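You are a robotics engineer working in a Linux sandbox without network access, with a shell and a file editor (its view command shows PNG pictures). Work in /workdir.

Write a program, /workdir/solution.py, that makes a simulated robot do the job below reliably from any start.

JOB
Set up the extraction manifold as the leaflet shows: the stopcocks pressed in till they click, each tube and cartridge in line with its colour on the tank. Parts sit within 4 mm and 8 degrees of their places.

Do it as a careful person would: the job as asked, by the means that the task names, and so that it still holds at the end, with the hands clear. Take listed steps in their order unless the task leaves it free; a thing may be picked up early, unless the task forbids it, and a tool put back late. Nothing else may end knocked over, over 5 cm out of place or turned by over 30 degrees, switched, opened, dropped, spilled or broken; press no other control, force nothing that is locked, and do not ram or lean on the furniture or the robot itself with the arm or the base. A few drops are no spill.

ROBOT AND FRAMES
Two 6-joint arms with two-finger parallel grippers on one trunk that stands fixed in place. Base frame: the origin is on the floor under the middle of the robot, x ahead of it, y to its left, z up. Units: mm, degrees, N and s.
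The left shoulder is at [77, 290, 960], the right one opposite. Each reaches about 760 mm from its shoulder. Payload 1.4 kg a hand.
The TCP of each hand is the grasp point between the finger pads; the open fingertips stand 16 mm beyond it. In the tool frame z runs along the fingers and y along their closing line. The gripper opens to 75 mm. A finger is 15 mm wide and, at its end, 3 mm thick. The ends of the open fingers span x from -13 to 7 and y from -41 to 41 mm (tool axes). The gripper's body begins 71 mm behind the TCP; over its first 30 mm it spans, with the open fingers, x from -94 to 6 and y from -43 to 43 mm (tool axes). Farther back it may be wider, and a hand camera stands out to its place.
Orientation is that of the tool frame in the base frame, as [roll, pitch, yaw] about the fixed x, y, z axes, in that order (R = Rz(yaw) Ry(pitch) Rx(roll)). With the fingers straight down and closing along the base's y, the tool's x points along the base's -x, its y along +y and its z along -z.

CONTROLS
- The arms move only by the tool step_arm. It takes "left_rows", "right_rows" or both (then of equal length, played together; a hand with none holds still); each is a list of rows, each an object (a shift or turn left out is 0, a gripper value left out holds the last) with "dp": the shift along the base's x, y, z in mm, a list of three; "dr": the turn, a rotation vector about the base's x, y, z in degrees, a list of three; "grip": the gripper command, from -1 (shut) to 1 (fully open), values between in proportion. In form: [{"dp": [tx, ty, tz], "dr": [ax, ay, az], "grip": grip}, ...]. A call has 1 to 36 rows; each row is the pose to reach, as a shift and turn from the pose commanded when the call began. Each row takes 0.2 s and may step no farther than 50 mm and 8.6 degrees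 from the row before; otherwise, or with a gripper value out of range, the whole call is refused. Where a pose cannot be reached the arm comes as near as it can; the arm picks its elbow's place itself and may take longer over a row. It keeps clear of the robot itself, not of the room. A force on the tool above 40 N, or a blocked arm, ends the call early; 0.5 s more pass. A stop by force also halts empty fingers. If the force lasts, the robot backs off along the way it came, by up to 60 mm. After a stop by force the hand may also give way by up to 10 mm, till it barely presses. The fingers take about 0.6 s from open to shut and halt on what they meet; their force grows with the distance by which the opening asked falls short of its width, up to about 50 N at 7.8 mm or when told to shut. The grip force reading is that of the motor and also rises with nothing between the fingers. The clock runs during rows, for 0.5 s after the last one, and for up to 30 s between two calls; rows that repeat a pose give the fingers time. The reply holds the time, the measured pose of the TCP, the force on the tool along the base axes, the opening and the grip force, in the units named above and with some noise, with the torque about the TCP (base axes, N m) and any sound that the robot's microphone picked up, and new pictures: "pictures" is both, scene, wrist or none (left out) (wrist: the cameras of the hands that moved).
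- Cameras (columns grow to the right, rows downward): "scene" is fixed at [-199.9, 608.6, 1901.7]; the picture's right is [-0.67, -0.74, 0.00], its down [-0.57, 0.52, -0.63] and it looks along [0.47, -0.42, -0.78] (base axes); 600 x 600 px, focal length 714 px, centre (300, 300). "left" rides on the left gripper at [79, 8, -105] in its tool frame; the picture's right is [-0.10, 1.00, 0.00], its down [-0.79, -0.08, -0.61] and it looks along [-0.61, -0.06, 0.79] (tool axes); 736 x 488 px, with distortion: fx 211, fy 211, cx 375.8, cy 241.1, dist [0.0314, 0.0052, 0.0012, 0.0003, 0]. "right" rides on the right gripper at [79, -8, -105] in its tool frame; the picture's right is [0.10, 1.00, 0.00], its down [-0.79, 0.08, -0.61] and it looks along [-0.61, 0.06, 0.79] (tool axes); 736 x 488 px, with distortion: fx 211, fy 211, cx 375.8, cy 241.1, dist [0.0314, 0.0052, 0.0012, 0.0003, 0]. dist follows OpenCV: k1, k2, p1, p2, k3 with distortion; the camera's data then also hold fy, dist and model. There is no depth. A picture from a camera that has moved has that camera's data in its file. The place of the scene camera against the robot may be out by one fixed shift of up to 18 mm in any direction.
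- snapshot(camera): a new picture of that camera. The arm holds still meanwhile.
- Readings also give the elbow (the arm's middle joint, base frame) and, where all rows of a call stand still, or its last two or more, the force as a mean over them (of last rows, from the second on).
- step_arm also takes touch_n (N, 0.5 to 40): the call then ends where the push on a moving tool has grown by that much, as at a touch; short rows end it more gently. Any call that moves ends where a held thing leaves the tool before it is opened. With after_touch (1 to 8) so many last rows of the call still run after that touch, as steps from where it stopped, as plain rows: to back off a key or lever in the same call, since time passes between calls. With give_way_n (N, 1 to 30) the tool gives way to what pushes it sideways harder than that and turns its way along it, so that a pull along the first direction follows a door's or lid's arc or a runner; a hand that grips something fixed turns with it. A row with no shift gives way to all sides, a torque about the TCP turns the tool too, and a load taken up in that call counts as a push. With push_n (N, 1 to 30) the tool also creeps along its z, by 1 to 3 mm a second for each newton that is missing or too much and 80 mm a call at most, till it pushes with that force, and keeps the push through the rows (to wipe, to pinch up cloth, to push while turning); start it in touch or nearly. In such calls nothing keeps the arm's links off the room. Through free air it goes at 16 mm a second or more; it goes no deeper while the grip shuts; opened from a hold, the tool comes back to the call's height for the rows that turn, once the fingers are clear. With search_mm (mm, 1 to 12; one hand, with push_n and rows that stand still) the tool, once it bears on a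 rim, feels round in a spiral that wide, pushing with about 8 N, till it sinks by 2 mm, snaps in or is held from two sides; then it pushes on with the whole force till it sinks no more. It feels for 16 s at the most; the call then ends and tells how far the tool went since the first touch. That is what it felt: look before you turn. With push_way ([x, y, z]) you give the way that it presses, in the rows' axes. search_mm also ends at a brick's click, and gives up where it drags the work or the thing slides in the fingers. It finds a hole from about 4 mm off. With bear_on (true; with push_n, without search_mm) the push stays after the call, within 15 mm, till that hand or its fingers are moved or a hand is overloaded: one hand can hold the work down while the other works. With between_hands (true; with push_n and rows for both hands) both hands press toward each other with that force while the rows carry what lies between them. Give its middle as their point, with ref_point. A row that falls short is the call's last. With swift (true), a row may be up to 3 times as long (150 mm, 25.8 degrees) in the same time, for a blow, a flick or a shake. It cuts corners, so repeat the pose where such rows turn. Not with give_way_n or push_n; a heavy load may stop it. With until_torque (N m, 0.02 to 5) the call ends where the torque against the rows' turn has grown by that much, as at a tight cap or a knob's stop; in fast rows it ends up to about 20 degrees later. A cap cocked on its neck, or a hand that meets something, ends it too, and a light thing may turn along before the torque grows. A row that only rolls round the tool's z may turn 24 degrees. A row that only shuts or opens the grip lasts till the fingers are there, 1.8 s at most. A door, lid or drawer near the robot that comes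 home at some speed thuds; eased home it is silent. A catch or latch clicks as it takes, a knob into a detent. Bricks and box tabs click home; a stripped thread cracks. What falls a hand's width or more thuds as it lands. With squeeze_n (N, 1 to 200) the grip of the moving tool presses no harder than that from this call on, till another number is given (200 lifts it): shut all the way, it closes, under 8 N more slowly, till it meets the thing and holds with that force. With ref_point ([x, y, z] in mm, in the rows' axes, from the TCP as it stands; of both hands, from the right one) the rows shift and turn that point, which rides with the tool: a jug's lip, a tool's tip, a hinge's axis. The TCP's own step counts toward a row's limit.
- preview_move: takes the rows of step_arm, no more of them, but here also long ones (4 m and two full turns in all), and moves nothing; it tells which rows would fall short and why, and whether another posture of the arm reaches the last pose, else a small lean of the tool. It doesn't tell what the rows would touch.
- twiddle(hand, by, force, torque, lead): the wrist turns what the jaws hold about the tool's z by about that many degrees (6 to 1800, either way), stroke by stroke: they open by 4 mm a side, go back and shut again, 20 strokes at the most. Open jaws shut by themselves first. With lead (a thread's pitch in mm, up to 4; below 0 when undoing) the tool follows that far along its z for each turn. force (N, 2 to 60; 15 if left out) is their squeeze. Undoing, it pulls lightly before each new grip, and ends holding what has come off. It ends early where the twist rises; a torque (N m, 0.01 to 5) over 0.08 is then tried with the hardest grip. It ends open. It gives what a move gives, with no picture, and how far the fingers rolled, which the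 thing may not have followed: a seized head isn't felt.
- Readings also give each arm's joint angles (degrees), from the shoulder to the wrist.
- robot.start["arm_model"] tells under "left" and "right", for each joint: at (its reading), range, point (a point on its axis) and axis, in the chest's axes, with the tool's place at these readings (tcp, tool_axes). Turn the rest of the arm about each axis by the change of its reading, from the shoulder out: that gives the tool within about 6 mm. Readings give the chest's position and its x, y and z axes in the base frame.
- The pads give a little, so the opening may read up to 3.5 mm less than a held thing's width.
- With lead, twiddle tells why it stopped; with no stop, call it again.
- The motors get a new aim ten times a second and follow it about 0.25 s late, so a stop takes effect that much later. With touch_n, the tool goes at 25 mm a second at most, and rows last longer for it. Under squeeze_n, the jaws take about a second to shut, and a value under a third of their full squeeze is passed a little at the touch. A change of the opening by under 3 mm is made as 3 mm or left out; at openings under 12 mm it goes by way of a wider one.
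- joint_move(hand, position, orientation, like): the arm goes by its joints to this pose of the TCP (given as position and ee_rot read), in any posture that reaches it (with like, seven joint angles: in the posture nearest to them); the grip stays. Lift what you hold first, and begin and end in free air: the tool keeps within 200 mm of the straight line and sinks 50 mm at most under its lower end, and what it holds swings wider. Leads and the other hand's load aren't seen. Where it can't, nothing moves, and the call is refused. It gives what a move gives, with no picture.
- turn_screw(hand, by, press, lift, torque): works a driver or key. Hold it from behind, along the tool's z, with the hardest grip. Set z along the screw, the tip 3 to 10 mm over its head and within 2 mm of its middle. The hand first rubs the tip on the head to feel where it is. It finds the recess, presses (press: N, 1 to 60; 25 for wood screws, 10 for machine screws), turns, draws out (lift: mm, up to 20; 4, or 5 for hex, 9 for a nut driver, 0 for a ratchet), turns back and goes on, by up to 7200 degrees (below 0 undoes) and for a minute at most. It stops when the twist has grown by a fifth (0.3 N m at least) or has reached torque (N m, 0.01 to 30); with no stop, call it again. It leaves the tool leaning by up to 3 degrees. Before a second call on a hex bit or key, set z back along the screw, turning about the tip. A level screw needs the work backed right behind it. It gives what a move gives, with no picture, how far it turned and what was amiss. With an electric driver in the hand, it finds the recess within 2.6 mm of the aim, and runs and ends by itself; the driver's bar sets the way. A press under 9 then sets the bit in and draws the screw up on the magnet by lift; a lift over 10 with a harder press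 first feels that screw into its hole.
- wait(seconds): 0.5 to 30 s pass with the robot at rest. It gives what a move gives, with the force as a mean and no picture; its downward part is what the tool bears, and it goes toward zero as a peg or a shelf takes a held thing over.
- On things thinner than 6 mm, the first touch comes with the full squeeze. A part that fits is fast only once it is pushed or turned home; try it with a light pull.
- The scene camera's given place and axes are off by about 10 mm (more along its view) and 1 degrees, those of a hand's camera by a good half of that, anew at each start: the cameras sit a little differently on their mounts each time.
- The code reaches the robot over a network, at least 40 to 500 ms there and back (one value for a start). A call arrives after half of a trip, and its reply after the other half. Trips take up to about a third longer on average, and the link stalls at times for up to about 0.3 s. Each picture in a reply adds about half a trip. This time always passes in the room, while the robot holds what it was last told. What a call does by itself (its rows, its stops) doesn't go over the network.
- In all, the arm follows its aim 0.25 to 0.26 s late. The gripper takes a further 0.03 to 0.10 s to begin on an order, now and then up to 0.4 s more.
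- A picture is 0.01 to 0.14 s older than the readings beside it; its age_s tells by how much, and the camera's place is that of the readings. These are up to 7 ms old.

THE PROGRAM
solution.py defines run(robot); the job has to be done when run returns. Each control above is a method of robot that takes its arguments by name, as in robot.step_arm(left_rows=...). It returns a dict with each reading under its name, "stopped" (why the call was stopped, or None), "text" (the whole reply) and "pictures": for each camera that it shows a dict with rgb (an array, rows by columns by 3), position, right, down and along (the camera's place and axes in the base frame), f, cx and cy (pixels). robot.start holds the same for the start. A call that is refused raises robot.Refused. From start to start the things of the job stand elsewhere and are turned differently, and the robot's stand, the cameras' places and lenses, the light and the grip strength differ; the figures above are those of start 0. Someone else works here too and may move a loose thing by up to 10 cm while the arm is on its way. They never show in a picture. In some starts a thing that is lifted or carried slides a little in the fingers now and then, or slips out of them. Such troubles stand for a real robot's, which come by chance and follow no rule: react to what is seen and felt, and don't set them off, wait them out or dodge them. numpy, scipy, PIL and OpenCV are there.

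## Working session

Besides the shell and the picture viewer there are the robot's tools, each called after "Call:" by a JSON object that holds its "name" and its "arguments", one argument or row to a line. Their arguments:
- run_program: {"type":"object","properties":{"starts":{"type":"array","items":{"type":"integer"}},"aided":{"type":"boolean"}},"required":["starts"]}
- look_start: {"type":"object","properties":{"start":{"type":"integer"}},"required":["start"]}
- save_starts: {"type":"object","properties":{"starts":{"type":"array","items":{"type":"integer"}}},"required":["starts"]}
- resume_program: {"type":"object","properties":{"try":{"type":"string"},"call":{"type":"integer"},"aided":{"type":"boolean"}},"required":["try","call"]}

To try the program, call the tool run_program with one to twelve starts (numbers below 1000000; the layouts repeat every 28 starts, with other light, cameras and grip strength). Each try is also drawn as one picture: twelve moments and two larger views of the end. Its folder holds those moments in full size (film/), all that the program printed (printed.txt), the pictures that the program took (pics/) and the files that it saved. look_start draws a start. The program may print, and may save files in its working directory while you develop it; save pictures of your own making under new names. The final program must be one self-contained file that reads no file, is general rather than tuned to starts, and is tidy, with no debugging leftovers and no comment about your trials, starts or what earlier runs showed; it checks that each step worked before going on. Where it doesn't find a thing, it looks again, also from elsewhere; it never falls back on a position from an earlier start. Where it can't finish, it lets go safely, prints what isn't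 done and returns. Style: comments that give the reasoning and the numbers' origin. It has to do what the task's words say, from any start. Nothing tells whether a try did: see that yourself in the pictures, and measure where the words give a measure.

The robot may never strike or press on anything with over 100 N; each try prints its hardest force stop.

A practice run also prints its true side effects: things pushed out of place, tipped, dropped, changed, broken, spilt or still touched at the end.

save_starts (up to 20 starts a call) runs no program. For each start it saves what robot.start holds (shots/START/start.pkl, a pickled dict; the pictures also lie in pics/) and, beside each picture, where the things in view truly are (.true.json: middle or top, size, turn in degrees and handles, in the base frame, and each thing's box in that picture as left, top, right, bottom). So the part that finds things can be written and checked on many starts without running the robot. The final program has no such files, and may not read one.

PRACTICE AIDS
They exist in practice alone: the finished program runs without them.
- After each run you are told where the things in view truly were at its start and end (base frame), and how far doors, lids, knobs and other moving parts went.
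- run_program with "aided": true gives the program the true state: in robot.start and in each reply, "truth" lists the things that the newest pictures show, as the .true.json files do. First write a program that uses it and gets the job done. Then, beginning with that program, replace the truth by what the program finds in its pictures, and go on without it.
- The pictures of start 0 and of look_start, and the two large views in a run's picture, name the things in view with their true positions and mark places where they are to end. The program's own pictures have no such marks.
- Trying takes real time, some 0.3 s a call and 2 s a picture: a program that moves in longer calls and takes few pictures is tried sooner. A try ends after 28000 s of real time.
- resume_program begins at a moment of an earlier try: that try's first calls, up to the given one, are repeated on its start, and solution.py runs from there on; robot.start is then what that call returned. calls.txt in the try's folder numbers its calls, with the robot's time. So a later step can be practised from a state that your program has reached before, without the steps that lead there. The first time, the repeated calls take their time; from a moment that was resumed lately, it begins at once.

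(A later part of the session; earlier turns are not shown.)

```bash
cd /workdir && cat src/a_head.py src/b_shape.py src/c_things.py
```

```text
import cv2
import numpy as np
from scipy.linalg import block_diag
from scipy.spatial import ConvexHull
from scipy.spatial.transform import Rotation

X, Y, Z = np.eye(3)
norm = np.linalg.norm


class Trouble(Exception):
    """A step has failed and cannot be mended."""


# ---------------------------------------------------------------- poses

def pose(position=(0, 0, 0), degrees=(0, 0, 0)):
    """The matrix of a position and a rotation vector, or a stack of them."""
    position, degrees = np.broadcast_arrays(np.array(position, float), np.array(degrees, float))
    T = np.zeros(position.shape[:-1] + (4, 4))
    T[..., :3, :3] = Rotation.from_rotvec(np.radians(degrees.reshape(-1, 3))).as_matrix().reshape(T[..., :3, :3].shape)
    T[..., :3, 3], T[..., 3, 3] = position, 1
    return T


def frame(position, axes):
    """The pose whose axes are the given columns, squared up."""
    return pose(position, Rotation.from_matrix(axes).as_rotvec(degrees=True))


def turn_of(T):
    return Rotation.from_matrix(T[..., :3, :3]).as_rotvec(degrees=True)


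def inverse(T):
    return np.linalg.inv(T)


def apply(T, points):
    return np.asarray(points, float) @ np.swapaxes(T[..., :3, :3], -1, -2) + (T[:3, 3] if T.ndim == 2 else T[:, None, :3, 3])


def difference(T, start):
    """The shift and the turn, both in the base's axes, that lead from start to T."""
    return np.concatenate([T[..., :3, 3] - start[..., :3, 3], turn_of(T @ inverse(start))], -1)


def moved(T, step):
    """T after a shift and a turn about its own origin, both in the base's axes; or after each of many."""
    step = np.asarray(step, float)
    return pose(T[..., :3, 3] + step[..., :3], step[..., 3:]) @ pose(-T[..., :3, 3]) @ T


def raised(T, height):
    return pose(np.multiply.outer(height, Z)) @ T


def heading_of(v):
    return np.degrees(np.arctan2(v[..., 1], v[..., 0]))


def unit(v):
    return v / (norm(v, axis=-1, keepdims=True) + 1e-12)


def twists(position, axes):
    """What a mm along each axis and a degree about each do: columns of (speed at the origin, spin)."""
    spin = np.radians(axes[:3, :3])
    return np.block([[axes[:3, :3], np.cross(position, spin.T).T], [np.zeros((3, 3)), spin]])


def grid(*axes):
    return np.stack(np.meshgrid(*axes, indexing="ij"), -1).reshape(-1, len(axes))


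# ---------------------------------------------------------------- shapes

# How the inside of an edge compares with what lies beyond it in a picture.
LIGHT, DARK, VIVID, ANY = range(4)
# What a spot on a thing looks like. COLOURED is any of the first three.
BLUE, GREEN, YELLOW, RED, COLOURED, WHITE, BLACK = range(7)
COLOUR_NAMES = ["blue", "green", "yellow"]


class Shape:
    """A thing as edges to measure, marks to find it by, and convex solids that hide and obstruct."""

    def __init__(self, spacing=4.1):
        self.spacing = spacing
        self.edges = np.zeros((0, 16))   # place, tangent, outward, seen face, hidden face, tone
        self.flanks = np.zeros((0, 5))   # point of an upright cylinder's axis, radius, tone
        self.marks = []                  # place, look, and 1 if the place has that look or -1 if it lacks it
        self.solids = []                 # hull, planes, whether opaque

    def mark(self, xs, ys, z, look, sign=1):
        self.marks += [(np.array([x, y, z], float), look, sign) for x in xs for y in ys]

    def edge(self, place, tangent, outward, seen, hidden, tone):
        columns = [np.broadcast_to(v, place.shape) for v in (place, tangent, outward, seen, hidden)]
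        self.edges = np.vstack([self.edges, np.column_stack(columns + [np.full(len(place), tone)])])

    def solid(self, corners, opaque=True):
        hull = ConvexHull(np.array(corners, float))
        self.solids.append((hull, np.unique(hull.equations.round(6), axis=0), opaque))

    def line(self, a, b, outward, seen, hidden, tone, trim=1.5):
        a, b = np.array(a, float), np.array(b, float)
        length = norm(b - a)
        if length > 2 * trim:
            along = np.linspace(trim, length - trim, int(length / self.spacing) + 2)
            self.edge(a + np.outer(along, unit(b - a)), unit(b - a), outward, seen, hidden, tone)

    def spokes(self, radius, axes=(X, Y)):
        angles = np.linspace(0, 2 * np.pi, max(12, int(7 * radius / self.spacing)), endpoint=False)
        return np.outer(np.cos(angles), axes[0]) + np.outer(np.sin(angles), axes[1])

    def box(self, x, y, z, tone=None, trim=6.0, opaque=True, foot=True):
        """Of a box only the outline counts: the edges between a seen and a hidden face, short of round corners.

        Without foot, the lower edges are left out: what stands on a surface meets it in its own shadow."""
        spans = np.array([x, y, z], float)
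        self.solid(grid(*spans), opaque)
        for k in range(3 if tone is not None else 0):
            i, j = (k + 1) % 3, (k + 2) % 3
            for high_i, high_j in np.ndindex(2, 2):
                ends = np.zeros((2, 3))
                ends[:, k], ends[:, i], ends[:, j] = spans[k], spans[i, high_i], spans[j, high_j]
                one, other = np.eye(3)[i] * (2 * high_i - 1), np.eye(3)[j] * (2 * high_j - 1)
                if trim < 2 or k < 2 and (foot or ends[0, 2] == z[1]):
                    self.line(*ends, one + other, one, other, tone, trim)
                    self.line(*ends, one + other, other, one, tone, trim)

    def cylinder(self, z, radius, tone=None, rims="", x=0, y=0, opaque=True):
        """An upright cylinder. Rims: t, b the outline of its top and bottom; n the top's near arc."""
        axis, out = np.array([x, y, 0.0]), self.spokes(radius)
        self.solid([axis + h * Z + radius * spoke for spoke in self.spokes(0) for h in z], opaque)
        if tone is None:
            return
        low, high = (axis + h * Z + radius * out for h in z)
        along = np.cross(Z, out)
        if "t" in rims:
            self.edge(high, along, out + Z, Z, out, tone)
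        if "n" in rims:
            self.edge(high, along, Z, out, -out, tone)
        if "b" in rims:
            self.edge(low, along, -Z, out, -out, tone)
        heights = np.linspace(z[0] + 1.5, z[1] - 1.5, int((z[1] - z[0]) / self.spacing * 1.5) + 1)
        self.flanks = np.vstack([self.flanks, [(x, y, h, radius, tone) for h in heights]])

    def disc(self, centre, radius, tone, axes=(X, Y)):
        out, face = self.spokes(radius, axes), np.cross(*axes)
        self.edge(np.array(centre) + radius * out, np.cross(face, out), out, face, -face, tone)

    def outline(self, eye):
        """The edge points that face the eye, as rows of place, tangent, outward direction and tone."""
        sight = unit(eye - self.edges[:, :3])
        facing = ((self.edges[:, 9:12] * sight).sum(1) > 0.2) & ((self.edges[:, 12:15] * sight).sum(1) < 0)
        rows = [self.edges[facing][:, np.r_[:9, 15]]]
        axis, radius, tone = np.split(self.flanks, [3, 4], axis=1)
        level = (eye - axis) * (1, 1, 0)
        near = np.minimum(radius / (norm(level, axis=1, keepdims=True) + 1e-9), 0.99)
        for sign in (1, -1):
            side = near * unit(level) + sign * np.sqrt(1 - near ** 2) * np.cross(Z, unit(level))
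            rows.append(np.hstack([axis + radius * side, np.broadcast_to(Z, side.shape), side, tone]))
        return np.vstack(rows)

    def hides(self, eye, points, margins):
        """Which points lie behind a solid, seen from the eye, with the solids grown by each point's margin."""
        hidden = np.zeros(len(points), bool)
        rays = (points - eye).T
        for _, planes, opaque in self.solids:
            if opaque:
                rate = planes[:, :3] @ rays + 1e-9
                cross = (margins - (planes[:, :3] @ eye + planes[:, 3])[:, None]) / rate
                hidden |= np.where(rate < 0, cross, 0).max(0) < np.where(rate > 0, cross, 1).min(0).clip(max=1)
        return hidden

    def skin(self, spacing):
        """Points all over the solids, about that far apart."""
        points = []
        for hull, _, _ in self.solids:
            for corners in hull.points[hull.simplices]:
                n = int(norm(corners - np.roll(corners, 1, 0), axis=1).max() / spacing) + 1
                points += [np.array([i, j, n - i - j]) / n @ corners for i in range(n + 1) for j in range(n + 1 - i)]
        points = np.array(points)
        return points[np.unique((points / spacing * (1.3, 4, 1.3)).round(), axis=0, return_index=True)[1]]

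    def distance(self, points, enough):
        """How far each point is outside the solids, or at least `enough`."""
        nearest = np.full(len(points), float(enough))
        for hull, planes, _ in self.solids:
            near = ((points > hull.min_bound - enough) & (points < hull.max_bound + enough)).all(1)
            to_faces = (points[near] @ planes[:, :3].T + planes[:, 3]).max(1)
            nearest[near] = np.minimum(nearest[near], to_faces)
        return nearest


# ---------------------------------------------------------------- pictures

class Picture:
    def __init__(self, data):
        self.rgb = np.asarray(data["rgb"], np.float32)
        self.size = np.array(self.rgb.shape[1::-1])
        self.focus = np.array([data["f"], data.get("fy", data["f"])])
        self.middle = np.array([data["cx"], data["cy"]])
        self.distortion = data.get("dist", np.zeros(5))
        self.looks = None

    def pixels(self, points):
        """Pixels of points in the camera's frame, by OpenCV's lens model."""
        depth = np.maximum(points[..., 2], 1.0)
        x, y = points[..., 0] / depth, points[..., 1] / depth
        k1, k2, p1, p2, k3 = self.distortion
        r = x * x + y * y
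        gain = 1 + r * (k1 + r * (k2 + r * k3))
        bent = np.stack([x * gain + 2 * p1 * x * y + p2 * (r + 2 * x * x),
                         y * gain + 2 * p2 * x * y + p1 * (r + 2 * y * y)], -1)
        return np.clip(bent * self.focus + self.middle, -1e4, 1e4)

    def shows(self, pixels, margin=6):
        return ((pixels > margin) & (pixels < self.size - 1 - margin)).all(-1)

    def sample(self, pixels):
        """Colours at an array of rows by columns of pixels."""
        return cv2.remap(self.rgb, pixels.astype(np.float32), None, cv2.INTER_CUBIC, borderMode=cv2.BORDER_REPLICATE)

    def classify(self, grey):
        """For each look, how much each pixel has it, from 0 to 1. The table's grey takes out the camera's cast."""
        red, green, blue = np.moveaxis(self.rgb / grey, 2, 0)
        high, low = np.maximum(np.maximum(red, green), blue), np.minimum(np.minimum(red, green), blue)
        leads = [blue - np.maximum(red, green), green - np.maximum(red, blue),
                 np.minimum(red, green) - blue - 1.2 * np.abs(red - green) + 0.3 * np.maximum(red - green, 0),
                 red - 1.3 * np.maximum(green, blue)]
        hues = [np.clip((lead / (high + 0.15) - 0.1) / 0.12, 0, 1) for lead in leads]
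        # White parts are about twice as bright as the table, the black ones half as bright.
        self.looks = np.array(hues + [np.maximum.reduce(hues[:3]), np.clip((low - 1.25) / 0.3, 0, 1),
                                      np.clip((0.8 - high) / 0.2, 0, 1)], np.float32)

    def find_edges(self, pixels, normals, tones, spread):
        """For each expected edge point: how far along its normal the picture has it (NaN for nowhere), and
        whether it is lighter inside. Spread is how far off the expectation may be, in pixels."""
        reach = min(2.5 * spread.max(), 40) + 3
        steps = np.arange(-reach, reach + 0.1, 0.5)
        line = pixels[:, None] + steps[:, None] * normals[:, None]
        beside = normals[:, None, ::-1] * (1, -1)
        profile = sum(self.sample(line + k * beside) for k in (-1, 0, 1)) / 3
        slope = norm(profile[:, 4:-2] - profile[:, 2:-4], axis=2)
        inside, outside, steps = profile[:, :-6], profile[:, 6:], steps[3:-3]
        lighter = inside.mean(2) - outside.mean(2)
        richer = np.ptp(inside, axis=2) - np.ptp(outside, axis=2)
        contrast = np.choose(tones[:, None], [lighter, -lighter, np.where(richer > 20, richer, 0), np.abs(lighter)])
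        peak = np.zeros(slope.shape, bool)
        peak[:, 1:-1] = (slope[:, 1:-1] > slope[:, :-2]) & (slope[:, 1:-1] >= slope[:, 2:])
        # A step of 10 grey levels stands clear of the grain; beyond 60, nearness alone decides.
        score = peak * (contrast > 10) * np.minimum(contrast, 60) * np.exp(-0.5 * (steps / spread[:, None]) ** 2)
        rows, best = np.arange(len(pixels)), np.clip(score.argmax(1), 1, len(steps) - 2)
        before, at, after = (slope[rows, best + k] for k in (-1, 0, 1))
        offset = steps[best] + 0.25 * (before - after) / np.minimum(before - 2 * at + after, -1e-6)
        found = (score[rows, best] > 0) & (np.abs(steps[best]) < 2.5 * spread)
        return np.where(found, offset, np.nan), np.sign(lighter[rows, best])


# ---------------------------------------------------------------- the things of the job
# All sizes were measured on the parts. Each thing's origin is under its middle; as the robot sees it, its x points
# to the right and its y away. Only the make of the things is known here; where they are is found in the pictures.

TABLE = 740.0                               # the bench's nominal height; the arms' bases are measured against it
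PORTS = np.array([-94, -64, -34, 34, 64, 94.0])   # labels, rack holes and lid ports, along x
SLOTS = np.arange(-100, 101, 40.0)          # the places on the two boards
MAT = 8.0                                   # a board's thickness
LABEL_Y, LABEL_Z = -42.5, 64.0
TANK_FLOOR, TANK_RIM = 8.0, 125.0
RACK_FLOOR, RACK_TOP = 6.0, 62.0
LID_SEAT, LID_UNDERSIDE, PORT_TOP = 97.0, 29.5, 46.6
COCK_ROW, COCK_FOOT, COCK_TIP, COCK_TOP = -65.0, 4.0, 8.0, 32.0
CARTRIDGE_TIP = 8.0


def tank_shape():
    """Glass gives no sure edges, so the tank is measured by its six labels and its gauge."""
    shape = Shape()
    for x in PORTS:
        corners = np.array([x, LABEL_Y, LABEL_Z]) + np.array([(-1, 0, -1), (1, 0, -1), (1, 0, 1), (-1, 0, 1)]) * (11.4, 0, 10.45)
        for k, outward in enumerate((-Z, X, Z, -X)):
            shape.line(corners[k], corners[(k + 1) % 4], outward, -Y, Y, VIVID, 3)
        shape.box((x - 11.4, x + 11.4), (LABEL_Y, -41.5), (41, 74.4))
    shape.disc((0, -67.9, 28.3), 18.3, LIGHT, (X, Z))
    shape.solid([(0, y, 28.3) + 20 * spoke for spoke in shape.spokes(0, (X, Z)) for y in (-67.9, -42)])
    shape.box((118, 141), (-6, 6), (46, 58))
    for side in (-1, 1):
        shape.box((-118, 118), sorted((36 * side, 42 * side)), (0, TANK_RIM), opaque=False)
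        shape.box(sorted((112 * side, 118 * side)), (-42, 42), (0, TANK_RIM), opaque=False)
    shape.mark(PORTS, [LABEL_Y], LABEL_Z, COLOURED)
    shape.mark([-124, 0, 124], [LABEL_Y], LABEL_Z, COLOURED, -1)
    shape.mark([-64, 64], [LABEL_Y], LABEL_Z + 24, COLOURED, -1)
    shape.mark([0], [-55], 48, BLACK)
    return shape


def rack_shape():
    shape = Shape()
    shape.box((-107.9, 107.9), (-21, 21), (RACK_TOP - 3, RACK_TOP), LIGHT, 7)
    shape.box((-107.9, 107.9), (-21, 21), (22, 26))
    shape.box((-108.1, 108.1), (-30.1, 30.1), (1.4, 6.4), LIGHT, 7)
    shape.cylinder((RACK_TOP, 108.5), 6.9, ANY, "tb")
    for x in PORTS:
        shape.disc((x, 0, RACK_TOP), 8.65, DARK)
    shape.mark([-100, -79, -49, -20, 20, 49, 79, 100], [-15, 15], RACK_TOP, WHITE)
    shape.mark([-100, -60, -20, 20, 60, 100], [31], RACK_TOP, WHITE, -1)
    shape.mark([-122, 122], [0, 15], RACK_TOP, WHITE, -1)
    shape.mark([0], [0], 85, WHITE, -1)
    return shape


def lid_shape():
    shape = Shape()
    shape.box((-133.3, 133.3), (-45.4, 45.4), (LID_UNDERSIDE, 38), LIGHT, 4)
    shape.cylinder((38, 63.5), 11.9, DARK, "tb")
    for x in PORTS:
        shape.cylinder((38, PORT_TOP), 6, DARK, "tb", x)
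        shape.disc((x, 0, PORT_TOP), 2.6, DARK)
    for x, y in grid((-126, 126), (-30, 30)):
        shape.cylinder((0, LID_UNDERSIDE), 3, x=x, y=y)
    shape.mark([-124, -62, 0, 62, 124], [-37, 37], 38, WHITE)
    shape.mark([-124, -62, 0, 62, 124], [-60, 54], 38, WHITE, -1)
    shape.mark([-146, 146], [-30, 30], 38, WHITE, -1)
    return shape


def tube_board_shape():
    shape = Shape(6.1)
    shape.box((-138.9, 138.9), (-179.3, 28.8), (0, MAT), VIVID, foot=False)
    shape.box((-120.3, 120.3), (-17.3, 17.3), (MAT, MAT + 39.9), LIGHT, foot=False)
    shape.mark([-114, -40, 40, 114], [-11], MAT + 40, WHITE)
    shape.mark([-120, -80, -40, 0, 40, 80, 120], [0], MAT + 80, COLOURED, -1)
    return shape


def cartridge_board_shape():
    shape = Shape(6.1)
    shape.box((-123.9, 123.9), (-84.7, 153.3), (0, MAT), VIVID, foot=False)
    shape.box((-118.2, 118.2), (-16, 16), (MAT, MAT + 36.1), LIGHT, foot=False)
    shape.box((-116, 116), (COCK_ROW - 11, COCK_ROW + 11), (MAT, MAT + 12.6), LIGHT, foot=False)
    shape.mark([-112, -40, 40, 112], [-10], MAT + 36, WHITE)
    shape.mark([-112, -40, 40, 112], [COCK_ROW], MAT + 12.6, WHITE)
    shape.mark([-120, -80, -40, 0, 40, 80, 120], [0], MAT + 55, COLOURED, -1)
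    return shape


def tube_shape():
    shape = Shape()
    shape.cylinder((64.3, 96.5), 8.1, VIVID, "nb")
    shape.cylinder((0, 100), 8)
    shape.mark([0], [0], 80, COLOURED)
    return shape


def stopcock_shape():
    shape = Shape(3.1)
    shape.cylinder((COCK_TIP, COCK_TOP), 6.2, LIGHT, "t")
    shape.cylinder((0, COCK_TIP), 2.1)
    shape.disc((0, 0, COCK_TOP), 2.45, DARK)
    shape.box((-1.4, 1.4), (-13.8, -8.1), (9.9, 22.9), VIVID, 1)
    shape.mark([0], [-11], 17, RED)
    return shape


def cartridge_shape():
    shape = Shape()
    shape.cylinder((39.2, 69.5), 7.9, VIVID, "nb")
    shape.cylinder((73, 75), 9.8)
    shape.disc((0, 0, 75), 9.8, LIGHT)
    shape.cylinder((CARTRIDGE_TIP, 39.2), 7.7)
    shape.cylinder((0, CARTRIDGE_TIP), 2.1)
    shape.mark([0], [0], 54, COLOURED)
    return shape


# The outline of a finger as its own camera sees it, from the outer side round the tip to the pad's far edge,
# in tool axes with y counted outward from the pad.
FINGER_OUTLINE = np.array([(7, 19.6, -45.1), (6.9, 13.4, -30.1), (6.3, 6.75, -12.5), (6.45, 3.5, 5.1), (5.85, 2.05, 15.4),
                           (4.6, -0.1, 15.5), (-5.3, -0.75, 13.4), (-27.1, 0, -11.4), (-49.15, 1.5, -36.8)])
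OPEN = 75.0


def finger_shape(width):
    shape = Shape()
    sections = [[(x, y, z) for x in (6.5, far) for y in (0, thickness)]
                for z, far, thickness in ((16, -5, 2.5), (5, -14, 3.6), (-12, -28, 6.8), (-62, -75, 26))]
    for side in (1, -1):
        for upper, lower in zip(sections, sections[1:]):
            shape.solid((np.array(upper + lower) + width / 2 * Y) * (1, side, 1))
        outline = (FINGER_OUTLINE + width / 2 * Y) * (1, side, 1)
        # The outline was measured on the open hand and holds for that alone.
        for a, b, outward in zip(outline, outline[1:], [Y] * 4 + [Z, Z - 2 * Y, -Y, -Y] if width > OPEN - 1 else []):
            shape.line(a, b, outward * (1, side, 1), X, -X, DARK, 1)
    return shape


def gripper_shape():
    """The gripper behind its fingers: the body, the wrist, and the camera on its stick."""
    shape = Shape()
    shape.box((-94, 10), (-50, 50), (-90, -60))
    shape.cylinder((-210, -90), 32, x=-44)
    shape.box((66, 102), (-24, 24), (-140, -103), opaque=False)
    shape.box((-15, 66), (-12, 12), (-160, -122), opaque=False)
    return shape
```

```bash
cd /workdir && cat src/d_world.py
```

```text
# ---------------------------------------------------------------- what is known, and how well

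class Belief:
    """All that is not known exactly, as the mean and covariance of one Kalman filter."""

    def __init__(self):
        self.mean, self.cov = np.zeros(0), np.zeros((0, 0))

    def add(self, sigmas):
        self.cov = block_diag(self.cov, np.diag(np.square(sigmas)))
        self.mean = np.r_[self.mean, np.zeros(len(sigmas))]
        return slice(len(self.mean) - len(sigmas), len(self.mean))

    def loosen(self, slot, sigmas):
        self.cov[slot, slot] += np.diag(np.square(sigmas))

    def fade(self, slot, keep, sigmas):
        """Keeps that share of what is known of a slot and fills up with fresh doubt."""
        self.mean[slot] *= keep
        self.cov[slot] *= keep
        self.cov[:, slot] *= keep
        self.loosen(slot, np.sqrt(1 - keep ** 2) * np.array(sigmas))


class Arm:
    """Where an arm's tool and camera truly are, given its readings.

    The readings are off by a shifted base, an offset in each joint, a sag that grows with each joint's load, and a
    small rest that changes as the arm moves. The filter learns all of these from the pictures."""

    REST = [0.6] * 3 + [0.1] * 3
    SOFTNESS = np.array([0, 0.03, 0.03, 0.35, 0.9, 0])     # degrees per N m
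    MASSES = np.array([1.2, 0.85, 0.46, 0.35, 0.75])       # kg: upper arm, forearm, two wrist links, hand

    def __init__(self, belief, name, start):
        self.belief, self.name = belief, name
        model = start["arm_model"][name]
        self.joints = [k for k, (low, high) in enumerate(model["range"]) if high > low]
        self.zero, self.limits, points, axes = (np.array(model[key], float)[self.joints]
                                                for key in ("at", "range", "point", "axis"))
        chest = frame(start["chest position"], np.transpose(start["chest axes"]))
        self.points, self.axes = apply(chest, points), unit(axes) @ chest[:3, :3].T
        self.home = chest @ frame(model["tcp"], np.transpose(model["tool_axes"]))
        self.base = belief.add([8, 5, 8, 0.4, 0.8, 0.2])
        self.offsets = belief.add([1.2, 1.5, 1.5, 2.5, 1.5, 1.5])
        self.softness = belief.add([0.001, 0.02, 0.02, 0.1, 0.4, 0.001])
        self.mount = belief.add([4, 4, 7, 0.5, 0.5, 0.5])
        self.rest = belief.add(self.REST)
        self.bloom = belief.add([0.15])     # pixels by which light spreads over an edge
        self.load = 0.0
        self.reading = None
        self.read(start)
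        data = start["pictures"][name]
        self.lens = inverse(self.reading) @ frame(data["position"], np.transpose([data[k] for k in ("right", "down", "along")]))

    def read(self, reply):
        turn = Rotation.from_euler("xyz", reply[self.name + "_ee_rot"], degrees=True).as_rotvec(degrees=True)
        reading = pose(reply[self.name + "_position"], turn)
        if self.reading is not None:
            step = difference(reading, self.reading)
            # Gear play turns over within the first millimetres of a move; the remainder changes with the posture.
            travel = norm(step[:3]) + 4 * norm(step[3:])
            self.belief.fade(self.rest, np.exp(-0.02 - 0.2 * np.tanh(travel / 4) - travel / 150), self.REST)
        self.reading = reading
        self.angles = np.array(reply[self.name + "_joint angles"], float)[self.joints]
        self.width = reply[self.name + "_width"]
        self.force = np.array(reply.get(self.name + "_mean force", reply[self.name + "_force"]))

    def links(self, angles):
        """For rows of joint angles: the tool's pose, and a point and the axis of each joint."""
        turns = pose(self.points, (angles - self.zero)[..., None] * self.axes) @ pose(-self.points)
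        for k in range(1, 6):
            turns[:, k] = turns[:, k - 1] @ turns[:, k]
        axes = np.einsum("nkij,kj->nki", turns[..., :3, :3], self.axes)
        return turns[:, 5] @ self.home, np.einsum("nkij,kj->nki", turns[..., :3, :3], self.points) + turns[..., :3, 3], axes

    def torques(self, angles):
        tool, points, axes = self.links(angles)
        centres = np.concatenate([(points[:, 1:4] + points[:, 2:5]) / 2, points[:, 5:],
                                  apply(tool, [(-44, 0, -110), (0, 0, 0)])], 1)
        weights = -9.81e-3 * np.outer(np.r_[self.MASSES, self.load], Z)
        moments = np.cross(centres[:, None] - points[:, :, None], weights)
        return np.einsum("njlk,njk,jl->nj", moments, axes, np.triu(np.ones((6, 6)), -1))

    def true_angles(self, angles):
        mean = self.belief.mean
        return angles + mean[self.offsets] + (self.SOFTNESS + mean[self.softness]) * self.torques(angles)

    def stand(self):
        return moved(pose(self.points[0]), self.belief.mean[self.base]) @ pose(-self.points[0])

    def error(self, angles):
        """What turns a read pose into the true one, at rows of joint angles."""
        return self.stand() @ self.links(self.true_angles(angles))[0] @ inverse(self.links(angles)[0])

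    def place(self):
        """The tool's true pose, and its twist per unit of each unknown."""
        angles, stand = self.angles[None], self.stand()
        _, points, axes = self.links(self.true_angles(angles))
        points, spins = apply(stand, points[0]), np.radians(axes[0] @ stand[:3, :3].T)
        T = moved(self.error(angles)[0] @ self.reading, self.belief.mean[self.rest])
        rate = np.zeros((6, len(self.belief.mean)))
        rate[:, self.base] = twists(points[0], np.eye(3))
        rate[:, self.offsets] = np.hstack([np.cross(points, spins), spins]).T
        rate[:, self.softness] = rate[:, self.offsets] * self.torques(angles)
        rate[:, self.rest] = twists(T[:3, 3], np.eye(3))
        return T, rate

    def camera(self):
        T, rate = self.place()
        T = T @ self.lens @ pose(*self.belief.mean[self.mount].reshape(2, 3))
        rate[:, self.mount] = twists(T[:3, 3], T)
        return T, rate

    def solve(self, goals):
        """The joint angles that bring the true tool to each goal, and by how many mm each is missed."""
        angles = np.tile(self.angles, (len(goals), 1))
        scale = np.array([1, 1, 1, 3.5, 3.5, 3.5])      # a degree counts as its arc at the hand's length
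        for k in range(24):
            if k in (0, 12):
                wanted = inverse(self.error(angles)) @ goals
            tool, points, axes = self.links(angles)
            miss = difference(wanted, tool) * scale
            rate = np.concatenate([np.cross(np.radians(axes), tool[:, None, :3, 3] - points), axes], 2) * scale
            step = np.linalg.solve(rate @ rate.swapaxes(1, 2) + 0.02 * np.eye(6), rate @ miss[..., None])[..., 0]
            step *= np.minimum(1, 20 / (np.abs(step).max(1, keepdims=True) + 1e-9))
            angles = np.clip(angles + step, self.limits[:, 0] + 3, self.limits[:, 1] - 3)
        return angles, norm(miss, axis=1)


class Thing:
    """A rigid thing that rests on the table, on another thing, or in a hand."""

    def __init__(self, world, name, shape, mass=0.0):
        self.belief, self.name, self.shape, self.mass = world.belief, name, shape, mass
        self.slot = self.belief.add([0.02] * 6)
        self.parent, self.local = None, np.eye(4)
        self.found = False
        self.votes = np.zeros((len(shape.marks), 3))    # how blue, green and yellow its marks have looked
        world.things.append(self)

    def put(self, parent, local, sigmas):
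        """Expects it at that pose on the parent, give or take that many mm and degrees along its own axes."""
        self.parent, self.local = parent, local
        self.belief.fade(self.slot, 0, sigmas)

    def place(self):
        T, rate = self.parent.place() if self.parent else (np.eye(4), np.zeros((6, len(self.belief.mean))))
        expected = T @ self.local
        T = expected @ pose(*self.belief.mean[self.slot].reshape(2, 3))
        rate = rate.copy()
        rate[:, self.slot] = twists(T[:3, 3], expected)
        return T, rate

    def pose(self):
        return self.place()[0]

    def known(self):
        return self.found and (not isinstance(self.parent, Thing) or self.parent.known())


class World:
    """Fits the things' outlines to the pictures, and thereby the arms' errors too."""

    def __init__(self):
        self.belief, self.things = Belief(), []
        self.random = np.random.default_rng(0)

    def hidden(self, eye, points, owners):
        """Which points, each on the thing with that index, cannot be seen from the eye."""
        hidden = np.zeros(len(points), bool)
        for index, thing in enumerate(self.things):
            if thing.known():
                back = inverse(thing.pose())
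                hidden |= thing.shape.hides(apply(back, eye), apply(back, points), np.where(owners == index, -0.3, 0.5))
        return hidden

    def outlines(self, camera, picture, things):
        """For the edge points that the camera should see: owner, place, pixel, normal, tone, and how many pixels
        each moves along its normal per mm."""
        eye, back = camera[:3, 3], inverse(camera)
        rows = [np.zeros((0, 11))]
        for thing in things:
            T = thing.pose()
            own = thing.shape.outline(apply(inverse(T), eye))
            rows.append(np.column_stack([apply(T, own[:, :3]), own[:, 3:6] @ T[:3, :3].T, own[:, 6:9] @ T[:3, :3].T,
                                         own[:, 9], np.full(len(own), self.things.index(thing))]))
        rows = np.vstack(rows)
        seen = apply(back, rows[:, :3])
        # Beyond 480 mm the parts are too few pixels wide to tell one edge from the next.
        rows = rows[(seen[:, 2] > 30) & (norm(seen, axis=1) < 480) & picture.shows(picture.pixels(seen))]
        rows = rows[~self.hidden(eye, rows[:, :3], rows[:, 10])]
        places = rows[:, :3]
        pixels = picture.pixels(apply(back, places))
        slopes = np.stack([(picture.pixels(apply(back, places + 0.1 * axis)) - pixels) / 0.1 for axis in (X, Y, Z)], 2)
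        normals = unit(np.einsum("nij,nj->ni", slopes, rows[:, 3:6]))[:, ::-1] * (1, -1)
        normals *= np.sign(np.einsum("ni,nij,nj->n", normals, slopes, rows[:, 6:9]))[:, None]
        return rows[:, 10].astype(int), places, pixels, normals, rows[:, 9].astype(int), np.einsum("ni,nij->nj", normals, slopes)

    def fit(self, arm, picture, things, prior, widest):
        """One update of the filter, iterated from the present mean with a narrowing search for each edge.

        Returns the new covariance and, for each thing, how many edge points were due and how many agree."""
        belief = self.belief
        information = inverse(belief.cov)
        for narrowing in (1, 0.8, 0.55, 0.35, 0.2, 0.1, 0.1):
            camera, camera_rate = arm.camera()
            owners, places, pixels, normals, tones, slopes = self.outlines(camera, picture, things)
            total, pull, tally = information.copy(), information @ (prior - belief.mean), {}
            for index in np.unique(owners):
                thing, own = self.things[index], owners == index
                rate = np.vstack([thing.place()[1] - camera_rate, np.eye(len(prior))[arm.bloom]])
                rows = np.column_stack([slopes[own], np.cross(places[own], slopes[own]), np.ones(own.sum())])
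                doubt = np.sqrt(((rows @ (rate @ belief.cov @ rate.T)) * rows).sum(1))
                spread = np.hypot(np.minimum(1.3 * doubt, widest) * narrowing, 0.8)
                offsets, rows[:, 6] = picture.find_edges(pixels[own], normals[own], tones[own], spread)
                misses = np.nan_to_num(offsets - rows[:, 6] * belief.mean[arm.bloom], nan=1e3)
                noise = np.hypot(0.5 * spread, 0.2 * norm(slopes[own], axis=1))
                # A thing's edge points share their errors: together they count as 30 at the most.
                weights = min(1, 30 / own.sum()) / (1 + (misses / noise) ** 2 / 2) ** 2 / noise ** 2
                total += rate.T @ (rows.T * weights @ rows) @ rate
                pull += rate.T @ (rows.T @ (weights * misses))
                tally[thing] = (own.sum(), (np.abs(misses) < 2 * noise).sum())
            belief.mean = belief.mean + np.linalg.solve(total, pull)
        cov = inverse(total)
        return (cov + cov.T) / 2, tally

    def doubt(self, arm, thing):
        """The shift and turn of a thing against a camera, per unit of each unknown, and their covariance."""
        T, rate = thing.place()
        rate = np.linalg.solve(twists(T[:3, 3], np.eye(3)), rate - arm.camera()[1])
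        return rate, rate @ self.belief.cov @ rate.T

    def absorb(self, arm, picture, skip):
        """Learns from all the things whose outlines can be foreseen well. Returns the share of each that agrees."""
        eye, prior, shares = arm.camera()[0][:3, 3], self.belief.mean, {}
        things = [thing for thing in self.things if thing.known() and thing is not skip and
                  np.sqrt(np.trace(self.doubt(arm, thing)[1][:3, :3])) < 0.04 * norm(thing.pose()[:3, 3] - eye)]
        while True:
            self.belief.mean = prior
            cov, tally = self.fit(arm, picture, things, prior, 8)
            shares.update({thing: agree / due for thing, (due, agree) in tally.items() if due >= 10})
            # What has been moved would only mislead: fit again without it.
            astray = [thing for thing in things if shares.get(thing, 1) < 0.35]
            if not astray:
                self.belief.cov = cov
                return shares
            things = [thing for thing in things if thing not in astray]

    def family(self, thing):
        return [thing] + [member for child in self.things if child.parent is thing and child.found
                          for member in self.family(child)]

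    def guesses(self, arm, picture, thing, count):
        """The poses within its doubt at which a thing's marks suit the picture best, in the camera's frame."""
        T, back = thing.pose(), inverse(arm.camera()[0])
        marks = [(apply(inverse(T) @ member.pose(), place), look, sign)
                 for member in self.family(thing) for place, look, sign in member.shape.marks]
        kinds = [(look, sign) for _, look, sign in marks]
        maps = {look: cv2.GaussianBlur(picture.looks[look], (0, 0), 1.5) for look, _ in kinds}
        root = np.linalg.cholesky(self.doubt(arm, thing)[1])

        def score(draws):
            poses, total = (back @ moved(T, draws @ root.T))[:, :3], -0.002 * (draws ** 2).sum(1)
            for place, look, sign in marks:
                pixels = picture.pixels(poses @ np.r_[place, 1])
                column, row = np.clip(pixels.round(), 0, picture.size - 1).astype(int).T
                total += sign * np.where(picture.shows(pixels), maps[look][row, column], 0.3) / kinds.count((look, sign)) ** 0.5
            return total

        draws = self.random.uniform(-2, 2, (count, 6))
        draws = draws[np.argsort(-score(draws))[:600]]
        # Each of the best climbs by itself, so that a row's likeness to itself one place on cannot win.
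        for size in np.geomspace(8, 1, 12):
            trials = draws + self.random.normal(size=(12,) + draws.shape) * np.minimum(
                size * np.array([1, 1, 1, 0.5, 0.5, 0.5]) / np.diag(root), 0.5) * (np.arange(12) > 0)[:, None, None]
            scores = score(trials.reshape(-1, 6)).reshape(12, -1)
            draws = trials[scores.argmax(0), np.arange(len(draws))]
        steps, best = (draws @ root.T)[np.argsort(-scores.max(0))], []
        while len(steps) and len(best) < 3:
            best.append(back @ moved(T, steps[0]))
            steps = steps[norm((steps - steps[0]) * (1, 1, 0.3, 0.3, 0.3, 1), axis=1) > 10]
        return best

    def search(self, arm, picture, thing, count=150000):
        """Looks for a thing anywhere within its doubt. Returns whether it was found."""
        belief, was_found = self.belief, thing.found
        prior, results = belief.mean, []
        thing.found = True
        for guess in self.guesses(arm, picture, thing, count):
            belief.mean = prior
            for _ in range(3):
                rate, cov = self.doubt(arm, thing)
                belief.mean = belief.mean + belief.cov @ rate.T @ np.linalg.solve(
                    cov, difference(arm.camera()[0] @ guess, thing.pose()))
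            cov, tally = self.fit(arm, picture, self.family(thing), prior, 5)
            due, agree = np.sum([(0, 0)] + list(tally.values()), 0)
            results.append((agree / (due + 15), belief.mean, cov))
        self.last_shares = [round(result[0], 2) for result in results]
        share, mean, cov = max(results, key=lambda result: result[0])
        belief.mean, belief.cov, thing.found = (mean, cov, True) if share > 0.55 else (prior, belief.cov, was_found)
        return share > 0.55

    def see(self, arm, data):
        picture, back = Picture(data), inverse(arm.camera()[0])
        table = apply(back, grid(np.arange(330, 660, 15.0), np.arange(-400, 450, 15.0), [TABLE]))
        pixels = picture.pixels(table)
        pixels = pixels[picture.shows(pixels) & (table[:, 2] > 0)]
        if len(pixels) > 100 or not hasattr(arm, "grey"):
            arm.grey = np.median(picture.sample(pixels[None])[0], 0)
        picture.classify(arm.grey)
        return picture

    def read_colours(self, arm, picture, things):
        camera = arm.camera()[0]
        for thing in things:
            if thing.shape.marks:
                places = apply(thing.pose(), [place for place, _, _ in thing.shape.marks])
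                pixels = picture.pixels(apply(inverse(camera), places))
                # The marks lie inside their parts, so look at them from a little nearer.
                nearer = places + 14 * unit(camera[:3, 3] - places)
                clear = picture.shows(pixels) & ~self.hidden(camera[:3, 3], nearer, np.full(len(places), -1))
                column, row = pixels[clear].round().astype(int).T
                thing.votes[clear] += picture.looks[:3, row, column].T
```

```bash
cd /workdir && cat src/e_hand.py src/f_job.py
```

```text
# ---------------------------------------------------------------- moving the hands

def hand_pose(position, heading, tilt):
    """The tool with its fingers leaning from straight down by tilt toward heading, and closing level."""
    return pose(position, np.multiply.outer(heading, Z)) @ pose(degrees=np.multiply.outer(180 - np.array(tilt), Y))


def between(start, end, spacing):
    """Poses along the straight way from start to end, at most that many mm, or a quarter as many degrees, apart."""
    step = difference(end, start)
    count = int(max(norm(step[:3]), 4 * norm(step[3:])) / spacing) + 1
    return moved(start, np.outer(np.arange(1, count + 1) / count, step))


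class Hand(Arm):
    """An arm that moves its true tool, as the filter knows it, and keeps off the things that are known."""

    def __init__(self, robot, world, name):
        super().__init__(world.belief, name, robot.start)
        self.robot, self.world = robot, world
        self.side = 1 if name == "left" else -1
        self.other = self.held = None
        self.fingers = Thing(world, "fingers", finger_shape(self.width))
        self.gripper = Thing(world, "gripper", gripper_shape())
        for part in (self.fingers, self.gripper):
            part.parent, part.found = self, True
        self.finger_skin, self.gripper_skin = finger_shape(0.02).skin(4), self.gripper.shape.skin(14)

    def pose(self):
        return self.place()[0]

    def send(self, steps, width=None, **options):
        grip = {} if width is None else {"grip": float(np.clip(2 * width / OPEN - 1, -1, 1))}
        rows = [{"dp": step[:3].tolist(), "dr": step[3:].tolist(), **grip} for step in np.array(steps, float)]
        reply = self.robot.step_arm(**{self.name + "_rows": rows}, **options)
        for hand in (self, self.other):
            hand.read(reply)
        self.fingers.shape = finger_shape(self.width)
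        return reply

    def grip(self, width, **options):
        return self.send(np.zeros((2, 6)), width, **options)

    def steps_to(self, goals):
        """The rows that lead to these true poses. They count from the reading, so the arm's present sag is kept."""
        readings = inverse(self.error(self.solve(goals)[0])) @ moved(goals, -self.belief.mean[self.rest])
        return difference(readings, self.reading)

    def go(self, goal, pace=25, **options):
        """Straight to a pose, at that many mm a row."""
        while True:
            way = between(self.pose(), goal, pace)
            reply = self.send(self.steps_to(way[:36]), **options)
            if reply["stopped"] or len(way) <= 36:
                return reply

    def settle(self, goal, within, point=(0, 0, 0), tries=10):
        """Brings a point of the tool over its place in the goal. The joints stick and slip by about 1 mm, so
        this repeats small moves till one of them ends near enough."""
        for _ in range(tries):
            here = self.pose()
            miss = apply(goal, point) - apply(here, point)
            step = difference(goal, here)
            if norm(miss[:2]) < within and abs(miss[2]) < 1 + within and norm(step[3:]) < 0.4 + within / 2:
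                return True
            if self.send(0.8 * self.steps_to(between(here, goal, 10)))["stopped"]:
                break
        return False

    def skin(self, width):
        apart = np.sign(self.finger_skin[:, 1:2]) * width / 2 * Y
        return np.vstack([self.finger_skin + apart, self.gripper_skin])

    def clearance(self, poses, points, enough, ignore=()):
        """For each pose of the tool, how near these points of it come to anything else."""
        places = apply(poses, points).reshape(-1, 3)
        nearest = np.minimum(places[:, 2] - TABLE, enough)
        for thing in self.world.things:
            if thing.known() and thing.parent is not self and thing not in ignore:
                T = thing.pose()
                corners = apply(T, np.vstack([hull.points for hull, _, _ in thing.shape.solids]))
                near = ((places > corners.min(0) - enough) & (places < corners.max(0) + enough)).all(1)
                nearest[near] = np.minimum(nearest[near], thing.shape.distance(apply(inverse(T), places[near]), enough))
        return nearest.reshape(len(poses), -1).min(1)

    def reaches(self, poses):
        """Which poses are in reach with 12 mm to spare outward, for what the model of the arm may be out."""
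        outward = unit((poses[:, :3, 3] - self.points[0]) * (1, 1, 0))
        return self.solve(pose(12 * outward) @ poses)[1] < 1

    def travel(self, goal, width=None):
        """Up, across and down, on the lowest level at which hand and load pass everything by 15 mm."""
        here = self.pose()
        points = self.skin(max(self.width, width or 0))
        if self.held:
            points = np.vstack([points, apply(inverse(here) @ self.held.pose(), self.held.shape.skin(12))])
        for level in max(here[2, 3], goal[2, 3]) + np.arange(0, 250, 12):
            up, over = raised(here, level - here[2, 3]), raised(goal, level - goal[2, 3])
            if self.clearance(between(up, over, 20), points, 15).min() >= 15:
                break
        else:
            raise Trouble(f"the {self.name} hand finds no free way")
        for leg, grip in ((up, None), (over, width), (goal, None)):
            if norm(difference(leg, self.pose())) > 5 or grip:
                if self.go(leg, width=grip)["stopped"]:
                    raise Trouble(f"the {self.name} hand met something on its way")

    def picture(self):
        return self.world.see(self, self.robot.snapshot(camera=self.name)["pictures"][self.name])

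    def look(self):
        """Takes a picture and learns from it. Returns it, with the share of each thing's outline that it bears out."""
        picture = self.picture()
        shares = self.world.absorb(self, picture, skip=self.other.fingers)
        self.world.read_colours(self, picture, shares)
        return picture, shares

    def calibrate(self):
        """Finds the camera's true mount from the outline of the open fingers."""
        picture, prior, results = self.picture(), self.belief.mean, []
        for shift in grid((0, -6, 6), (0, -6, 6)):
            self.belief.mean = prior.copy()
            self.belief.mean[self.mount][:2] += shift
            cov, tally = self.world.fit(self, picture, [self.fingers], prior, 10)
            due, agree = tally[self.fingers]
            if agree > 0.85 * due:
                self.belief.cov = cov
                return True
        self.belief.mean = prior
        return False


# ---------------------------------------------------------------- the job

class Part(Thing):
    """A thing to be put in. It is gripped on an upright round piece of it."""

    def __init__(self, world, name, shape, mass, girth, height, depth, entry, keyed):
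        super().__init__(world, name, shape, mass)
        self.girth = girth      # the diameter of the gripped piece
        self.height = height    # where the tool's axis crosses the part's
        self.depth = depth      # how far beyond the TCP that is
        self.entry = entry      # how far above its seat the part first meets what takes it
        self.keyed = keyed      # whether its turn about its own axis matters

    def grasp(self, heading, tilt):
        """The tool in the part's frame."""
        return hand_pose(self.height * Z, heading, tilt) @ pose(-self.depth * Z)

    def colour(self):
        return self.votes[0].argmax()


class Job:
    def __init__(self, robot):
        world = self.world = World()
        self.left, self.right = self.hands = [Hand(robot, world, name) for name in ("left", "right")]
        self.left.other, self.right.other = self.right, self.left
        self.tank = Thing(world, "tank", tank_shape())
        self.tube_board = Thing(world, "tube board", tube_board_shape())
        self.cartridge_board = Thing(world, "cartridge board", cartridge_board_shape())
        self.rack = Part(world, "rack", rack_shape(), 0.15, 13.8, 100, 3, TANK_RIM - TANK_FLOOR, True)
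        self.lid = Part(world, "lid", lid_shape(), 0.25, 23.8, 55, 0, LID_UNDERSIDE, True)
        self.tubes = [Part(world, "tube", tube_shape(), 0, 16, 93, 5, RACK_TOP - RACK_FLOOR, False) for _ in SLOTS]
        self.stopcocks = [Part(world, "stopcock", stopcock_shape(), 0, 12.4, 26, 4, COCK_TIP, True) for _ in SLOTS]
        self.cartridges = [Part(world, "cartridge", cartridge_shape(), 0, 15.6, 50, 7, CARTRIDGE_TIP, False) for _ in SLOTS]
        for parts, board, y, z in ((self.tubes, self.tube_board, 0, 0), (self.cartridges, self.cartridge_board, 0, 0),
                                   (self.stopcocks, self.cartridge_board, COCK_ROW, COCK_FOOT)):
            for part, x in zip(parts, SLOTS):
                part.put(board, pose((x, y, MAT + z)), [0.3, 0.3, 0.2, 0.3, 0.3, 2 if part.keyed else 0.02])
                part.found = True

    # ------------------------------------------------------------ finding

    def survey(self):
        """Each hand looks over its side of the table and the middle, from several places, till all is found."""
        for hand, things in ((self.right, (self.cartridge_board, self.rack, self.tank)),
                             (self.left, (self.tube_board, self.lid, self.tank))):
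            for thing, y, z in zip(things, (300, 300, 0), (0, MAT, 0)):
                if not thing.found:
                    thing.put(None, pose((510, hand.side * y, TABLE + z), -90 * Z), [80, 80, 0.2, 0.05, 0.05, 20])
            calibrated, seen = False, set()
            views = [((430, 300, 960), 0, 25), ((440, 400, 920), 15, 15), ((430, 130, 940), -30, 30), ((500, 260, 930), 15, 40),
                     ((400, 250, 1020), 0, 15), ((400, 150, 1020), 0, 30), ((400, 420, 1000), 0, 30), ((520, 330, 1000), 0, 25)]
            for count, (position, heading, tilt) in enumerate(views):
                if count >= 4 and len(seen) == len(things):
                    break
                hand.travel(hand_pose(np.multiply(position, (1, hand.side, 1)), -hand.side * -heading, tilt), OPEN)
                calibrated = calibrated or hand.calibrate()
                if calibrated:
                    picture, shares = hand.look()
                    seen |= {thing for thing in things if thing not in seen and
                             (shares.get(thing, 0) > 0.6 or self.world.search(hand, picture, thing))}
            if len(seen) < len(things):
                raise Trouble("not found: " + ", ".join(thing.name for thing in things if thing not in seen))
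            self.park(hand)

    def park(self, hand):
        hand.travel(hand_pose((400, 330 * hand.side, 1000), 0, 30))

    # ------------------------------------------------------------ planning

    def plan(self, hand, part, seat, ignore=()):
        """Chooses the grasp and the part's turn at its seat: in reach at both ends and clear of all around."""
        headings, tilts = np.arange(20, 161, 10.0), np.arange(25, 76, 5.0)
        choices = grid(tilts, headings)
        grasps = part.grasp(choices[:, 1], choices[:, 0])
        costs = []
        for T, lift in ((part.pose(), seat[2, 3] + part.entry + 25 - part.pose()[2, 3]), (seat, part.entry + 25)):
            poses = T @ grasps
            reached = hand.reaches(poses) & hand.reaches(raised(poses, lift))
            room = np.zeros(len(poses))
            room[reached] = hand.clearance(poses[reached], hand.skin(part.girth + 6), 8, [part])
            # Square to its own reach the arm is stiffest and has the most room in its wrist.
            askew = heading_of(poses[:, :3, 2]) - heading_of(poses[:, :3, 3] - hand.points[0])
            cost = 0.3 * (8 - room) ** 2 + (askew / 30) ** 2 + choices[:, 0] / 20
            costs.append(np.where(reached, cost, np.inf).reshape(len(tilts), -1))
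        spin = headings - headings[:, None]
        total = costs[0][:, :, None] + costs[1][:, None] + np.where(part.keyed & (spin != 0), np.inf, 0)
        tilt, at_pick, at_seat = np.unravel_index(total.argmin(), total.shape)
        if np.isinf(total.min()):
            raise Trouble(f"the {part.name} or its place is out of reach")
        self.note("plan", part.name, tilts[tilt], headings[at_pick], headings[at_seat], costs[0][tilt, at_pick], costs[1][tilt, at_seat])
        return part.grasp(headings[at_pick], tilts[tilt]), spin[at_pick, at_seat]

    def note(self, *words):
        pass

    # ------------------------------------------------------------ picking

    def pick(self, hand, part, grasp):
        opening = part.girth + 14
        hand.travel(raised(part.pose() @ grasp, 35), opening)
        hand.look()
        hand.settle(raised(part.pose() @ grasp, 30), 1.5)
        hand.go(part.pose() @ grasp, 8, touch_n=10)
        hand.look()
        hand.settle(part.pose() @ grasp, 0.6)
        hand.grip(0)
        local = inverse(hand.pose()) @ part.pose()
        self.note("gripped", hand.width, difference(local, inverse(grasp)))
        part.put(hand, local, [0.8, 0.8, 1, 1.5, 1.5, 2 if part.keyed else 0.02])
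        hand.held, hand.load = part, part.mass
        hand.look()
        hand.go(raised(hand.pose(), 45), 6)
        hand.look()

    def watch(self, hand, place, distance):
        """Brings the idle hand's camera to where it sees a place from the side."""
        hand.travel(hand_pose(place + (-10, hand.side * distance, 70), -25 * hand.side, 48))

    def holding(self, hand, T):
        """The tool's pose that puts its load at T."""
        return T @ inverse(hand.held.pose()) @ hand.pose()

    def line_up(self, hand, seat, height, within):
        part = hand.held
        for _ in range(4):
            goal = self.holding(hand, raised(seat(), height))
            hand.settle(goal, within, (inverse(hand.pose()) @ part.pose())[:3, 3])
            hand.other.look()
            hand.look()
            miss = difference(part.pose(), raised(seat(), height))
            self.note("lined up", miss)
            if norm(miss[:2]) < 1.5 * within and norm(miss[3:]) < 1 + within:
                return

    def lower(self, hand, seat, heights):
        for height in heights:
            reply = hand.go(self.holding(hand, raised(seat(), height)), 5, touch_n=8)
            self.note("lowered", height, difference(hand.held.pose(), seat()), hand.force, reply["stopped"])
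            if reply["stopped"]:
                return

    def release(self, hand, base, local, sigmas):
        part = hand.held
        hand.grip(part.girth + 7)
        hand.held, hand.load = None, 0
        part.put(base, local, sigmas)
        hand.go(raised(hand.pose(), 40), 6)
        hand.look()
        hand.other.look()
        self.note("released", difference(part.pose(), base.pose() @ local))

    def set_in(self, hand, part, base, local, sigmas):
        grasp, spin = self.plan(hand, part, base.pose() @ local)
        local = local @ pose(degrees=spin * Z)
        seat = lambda: base.pose() @ local
        self.pick(hand, part, grasp)
        self.watch(hand.other, np.r_[seat()[:2, 3], TABLE + TANK_RIM], 230)
        hand.travel(self.holding(hand, raised(seat(), part.entry + 15)))
        self.line_up(hand, seat, part.entry + 6, 0.6)
        self.lower(hand, seat, np.r_[np.arange(part.entry - 8, 5, -20), 4, -2])
        hand.look()
        hand.other.look()
        self.note("before release", difference(part.pose(), seat()))
        self.release(hand, base, local, sigmas)

    def assemble(self):
        self.survey()
        self.set_in(self.right, self.rack, self.tank, pose(TANK_FLOOR * Z), [2, 2, 1, 0.3, 0.3, 1])
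        self.right.travel(raised(self.right.pose(), 60))
        free = list(self.tubes)
        for port in reversed(range(6)):
            tube = next(tube for tube in reversed(free) if tube.colour() == self.tank.votes[port].argmax())
            free.remove(tube)
            self.set_in(self.left, tube, self.rack, pose((PORTS[port], 0, RACK_FLOOR)), [0.7, 0.7, 2, 1, 1, 0.02])
        self.set_in(self.left, self.lid, self.tank, pose(LID_SEAT * Z), [2, 2, 2, 0.5, 0.5, 1])


def run(robot):
    try:
        Job(robot).assemble()
    except (Trouble, robot.Refused) as trouble:
        print("Not done:", trouble)
```

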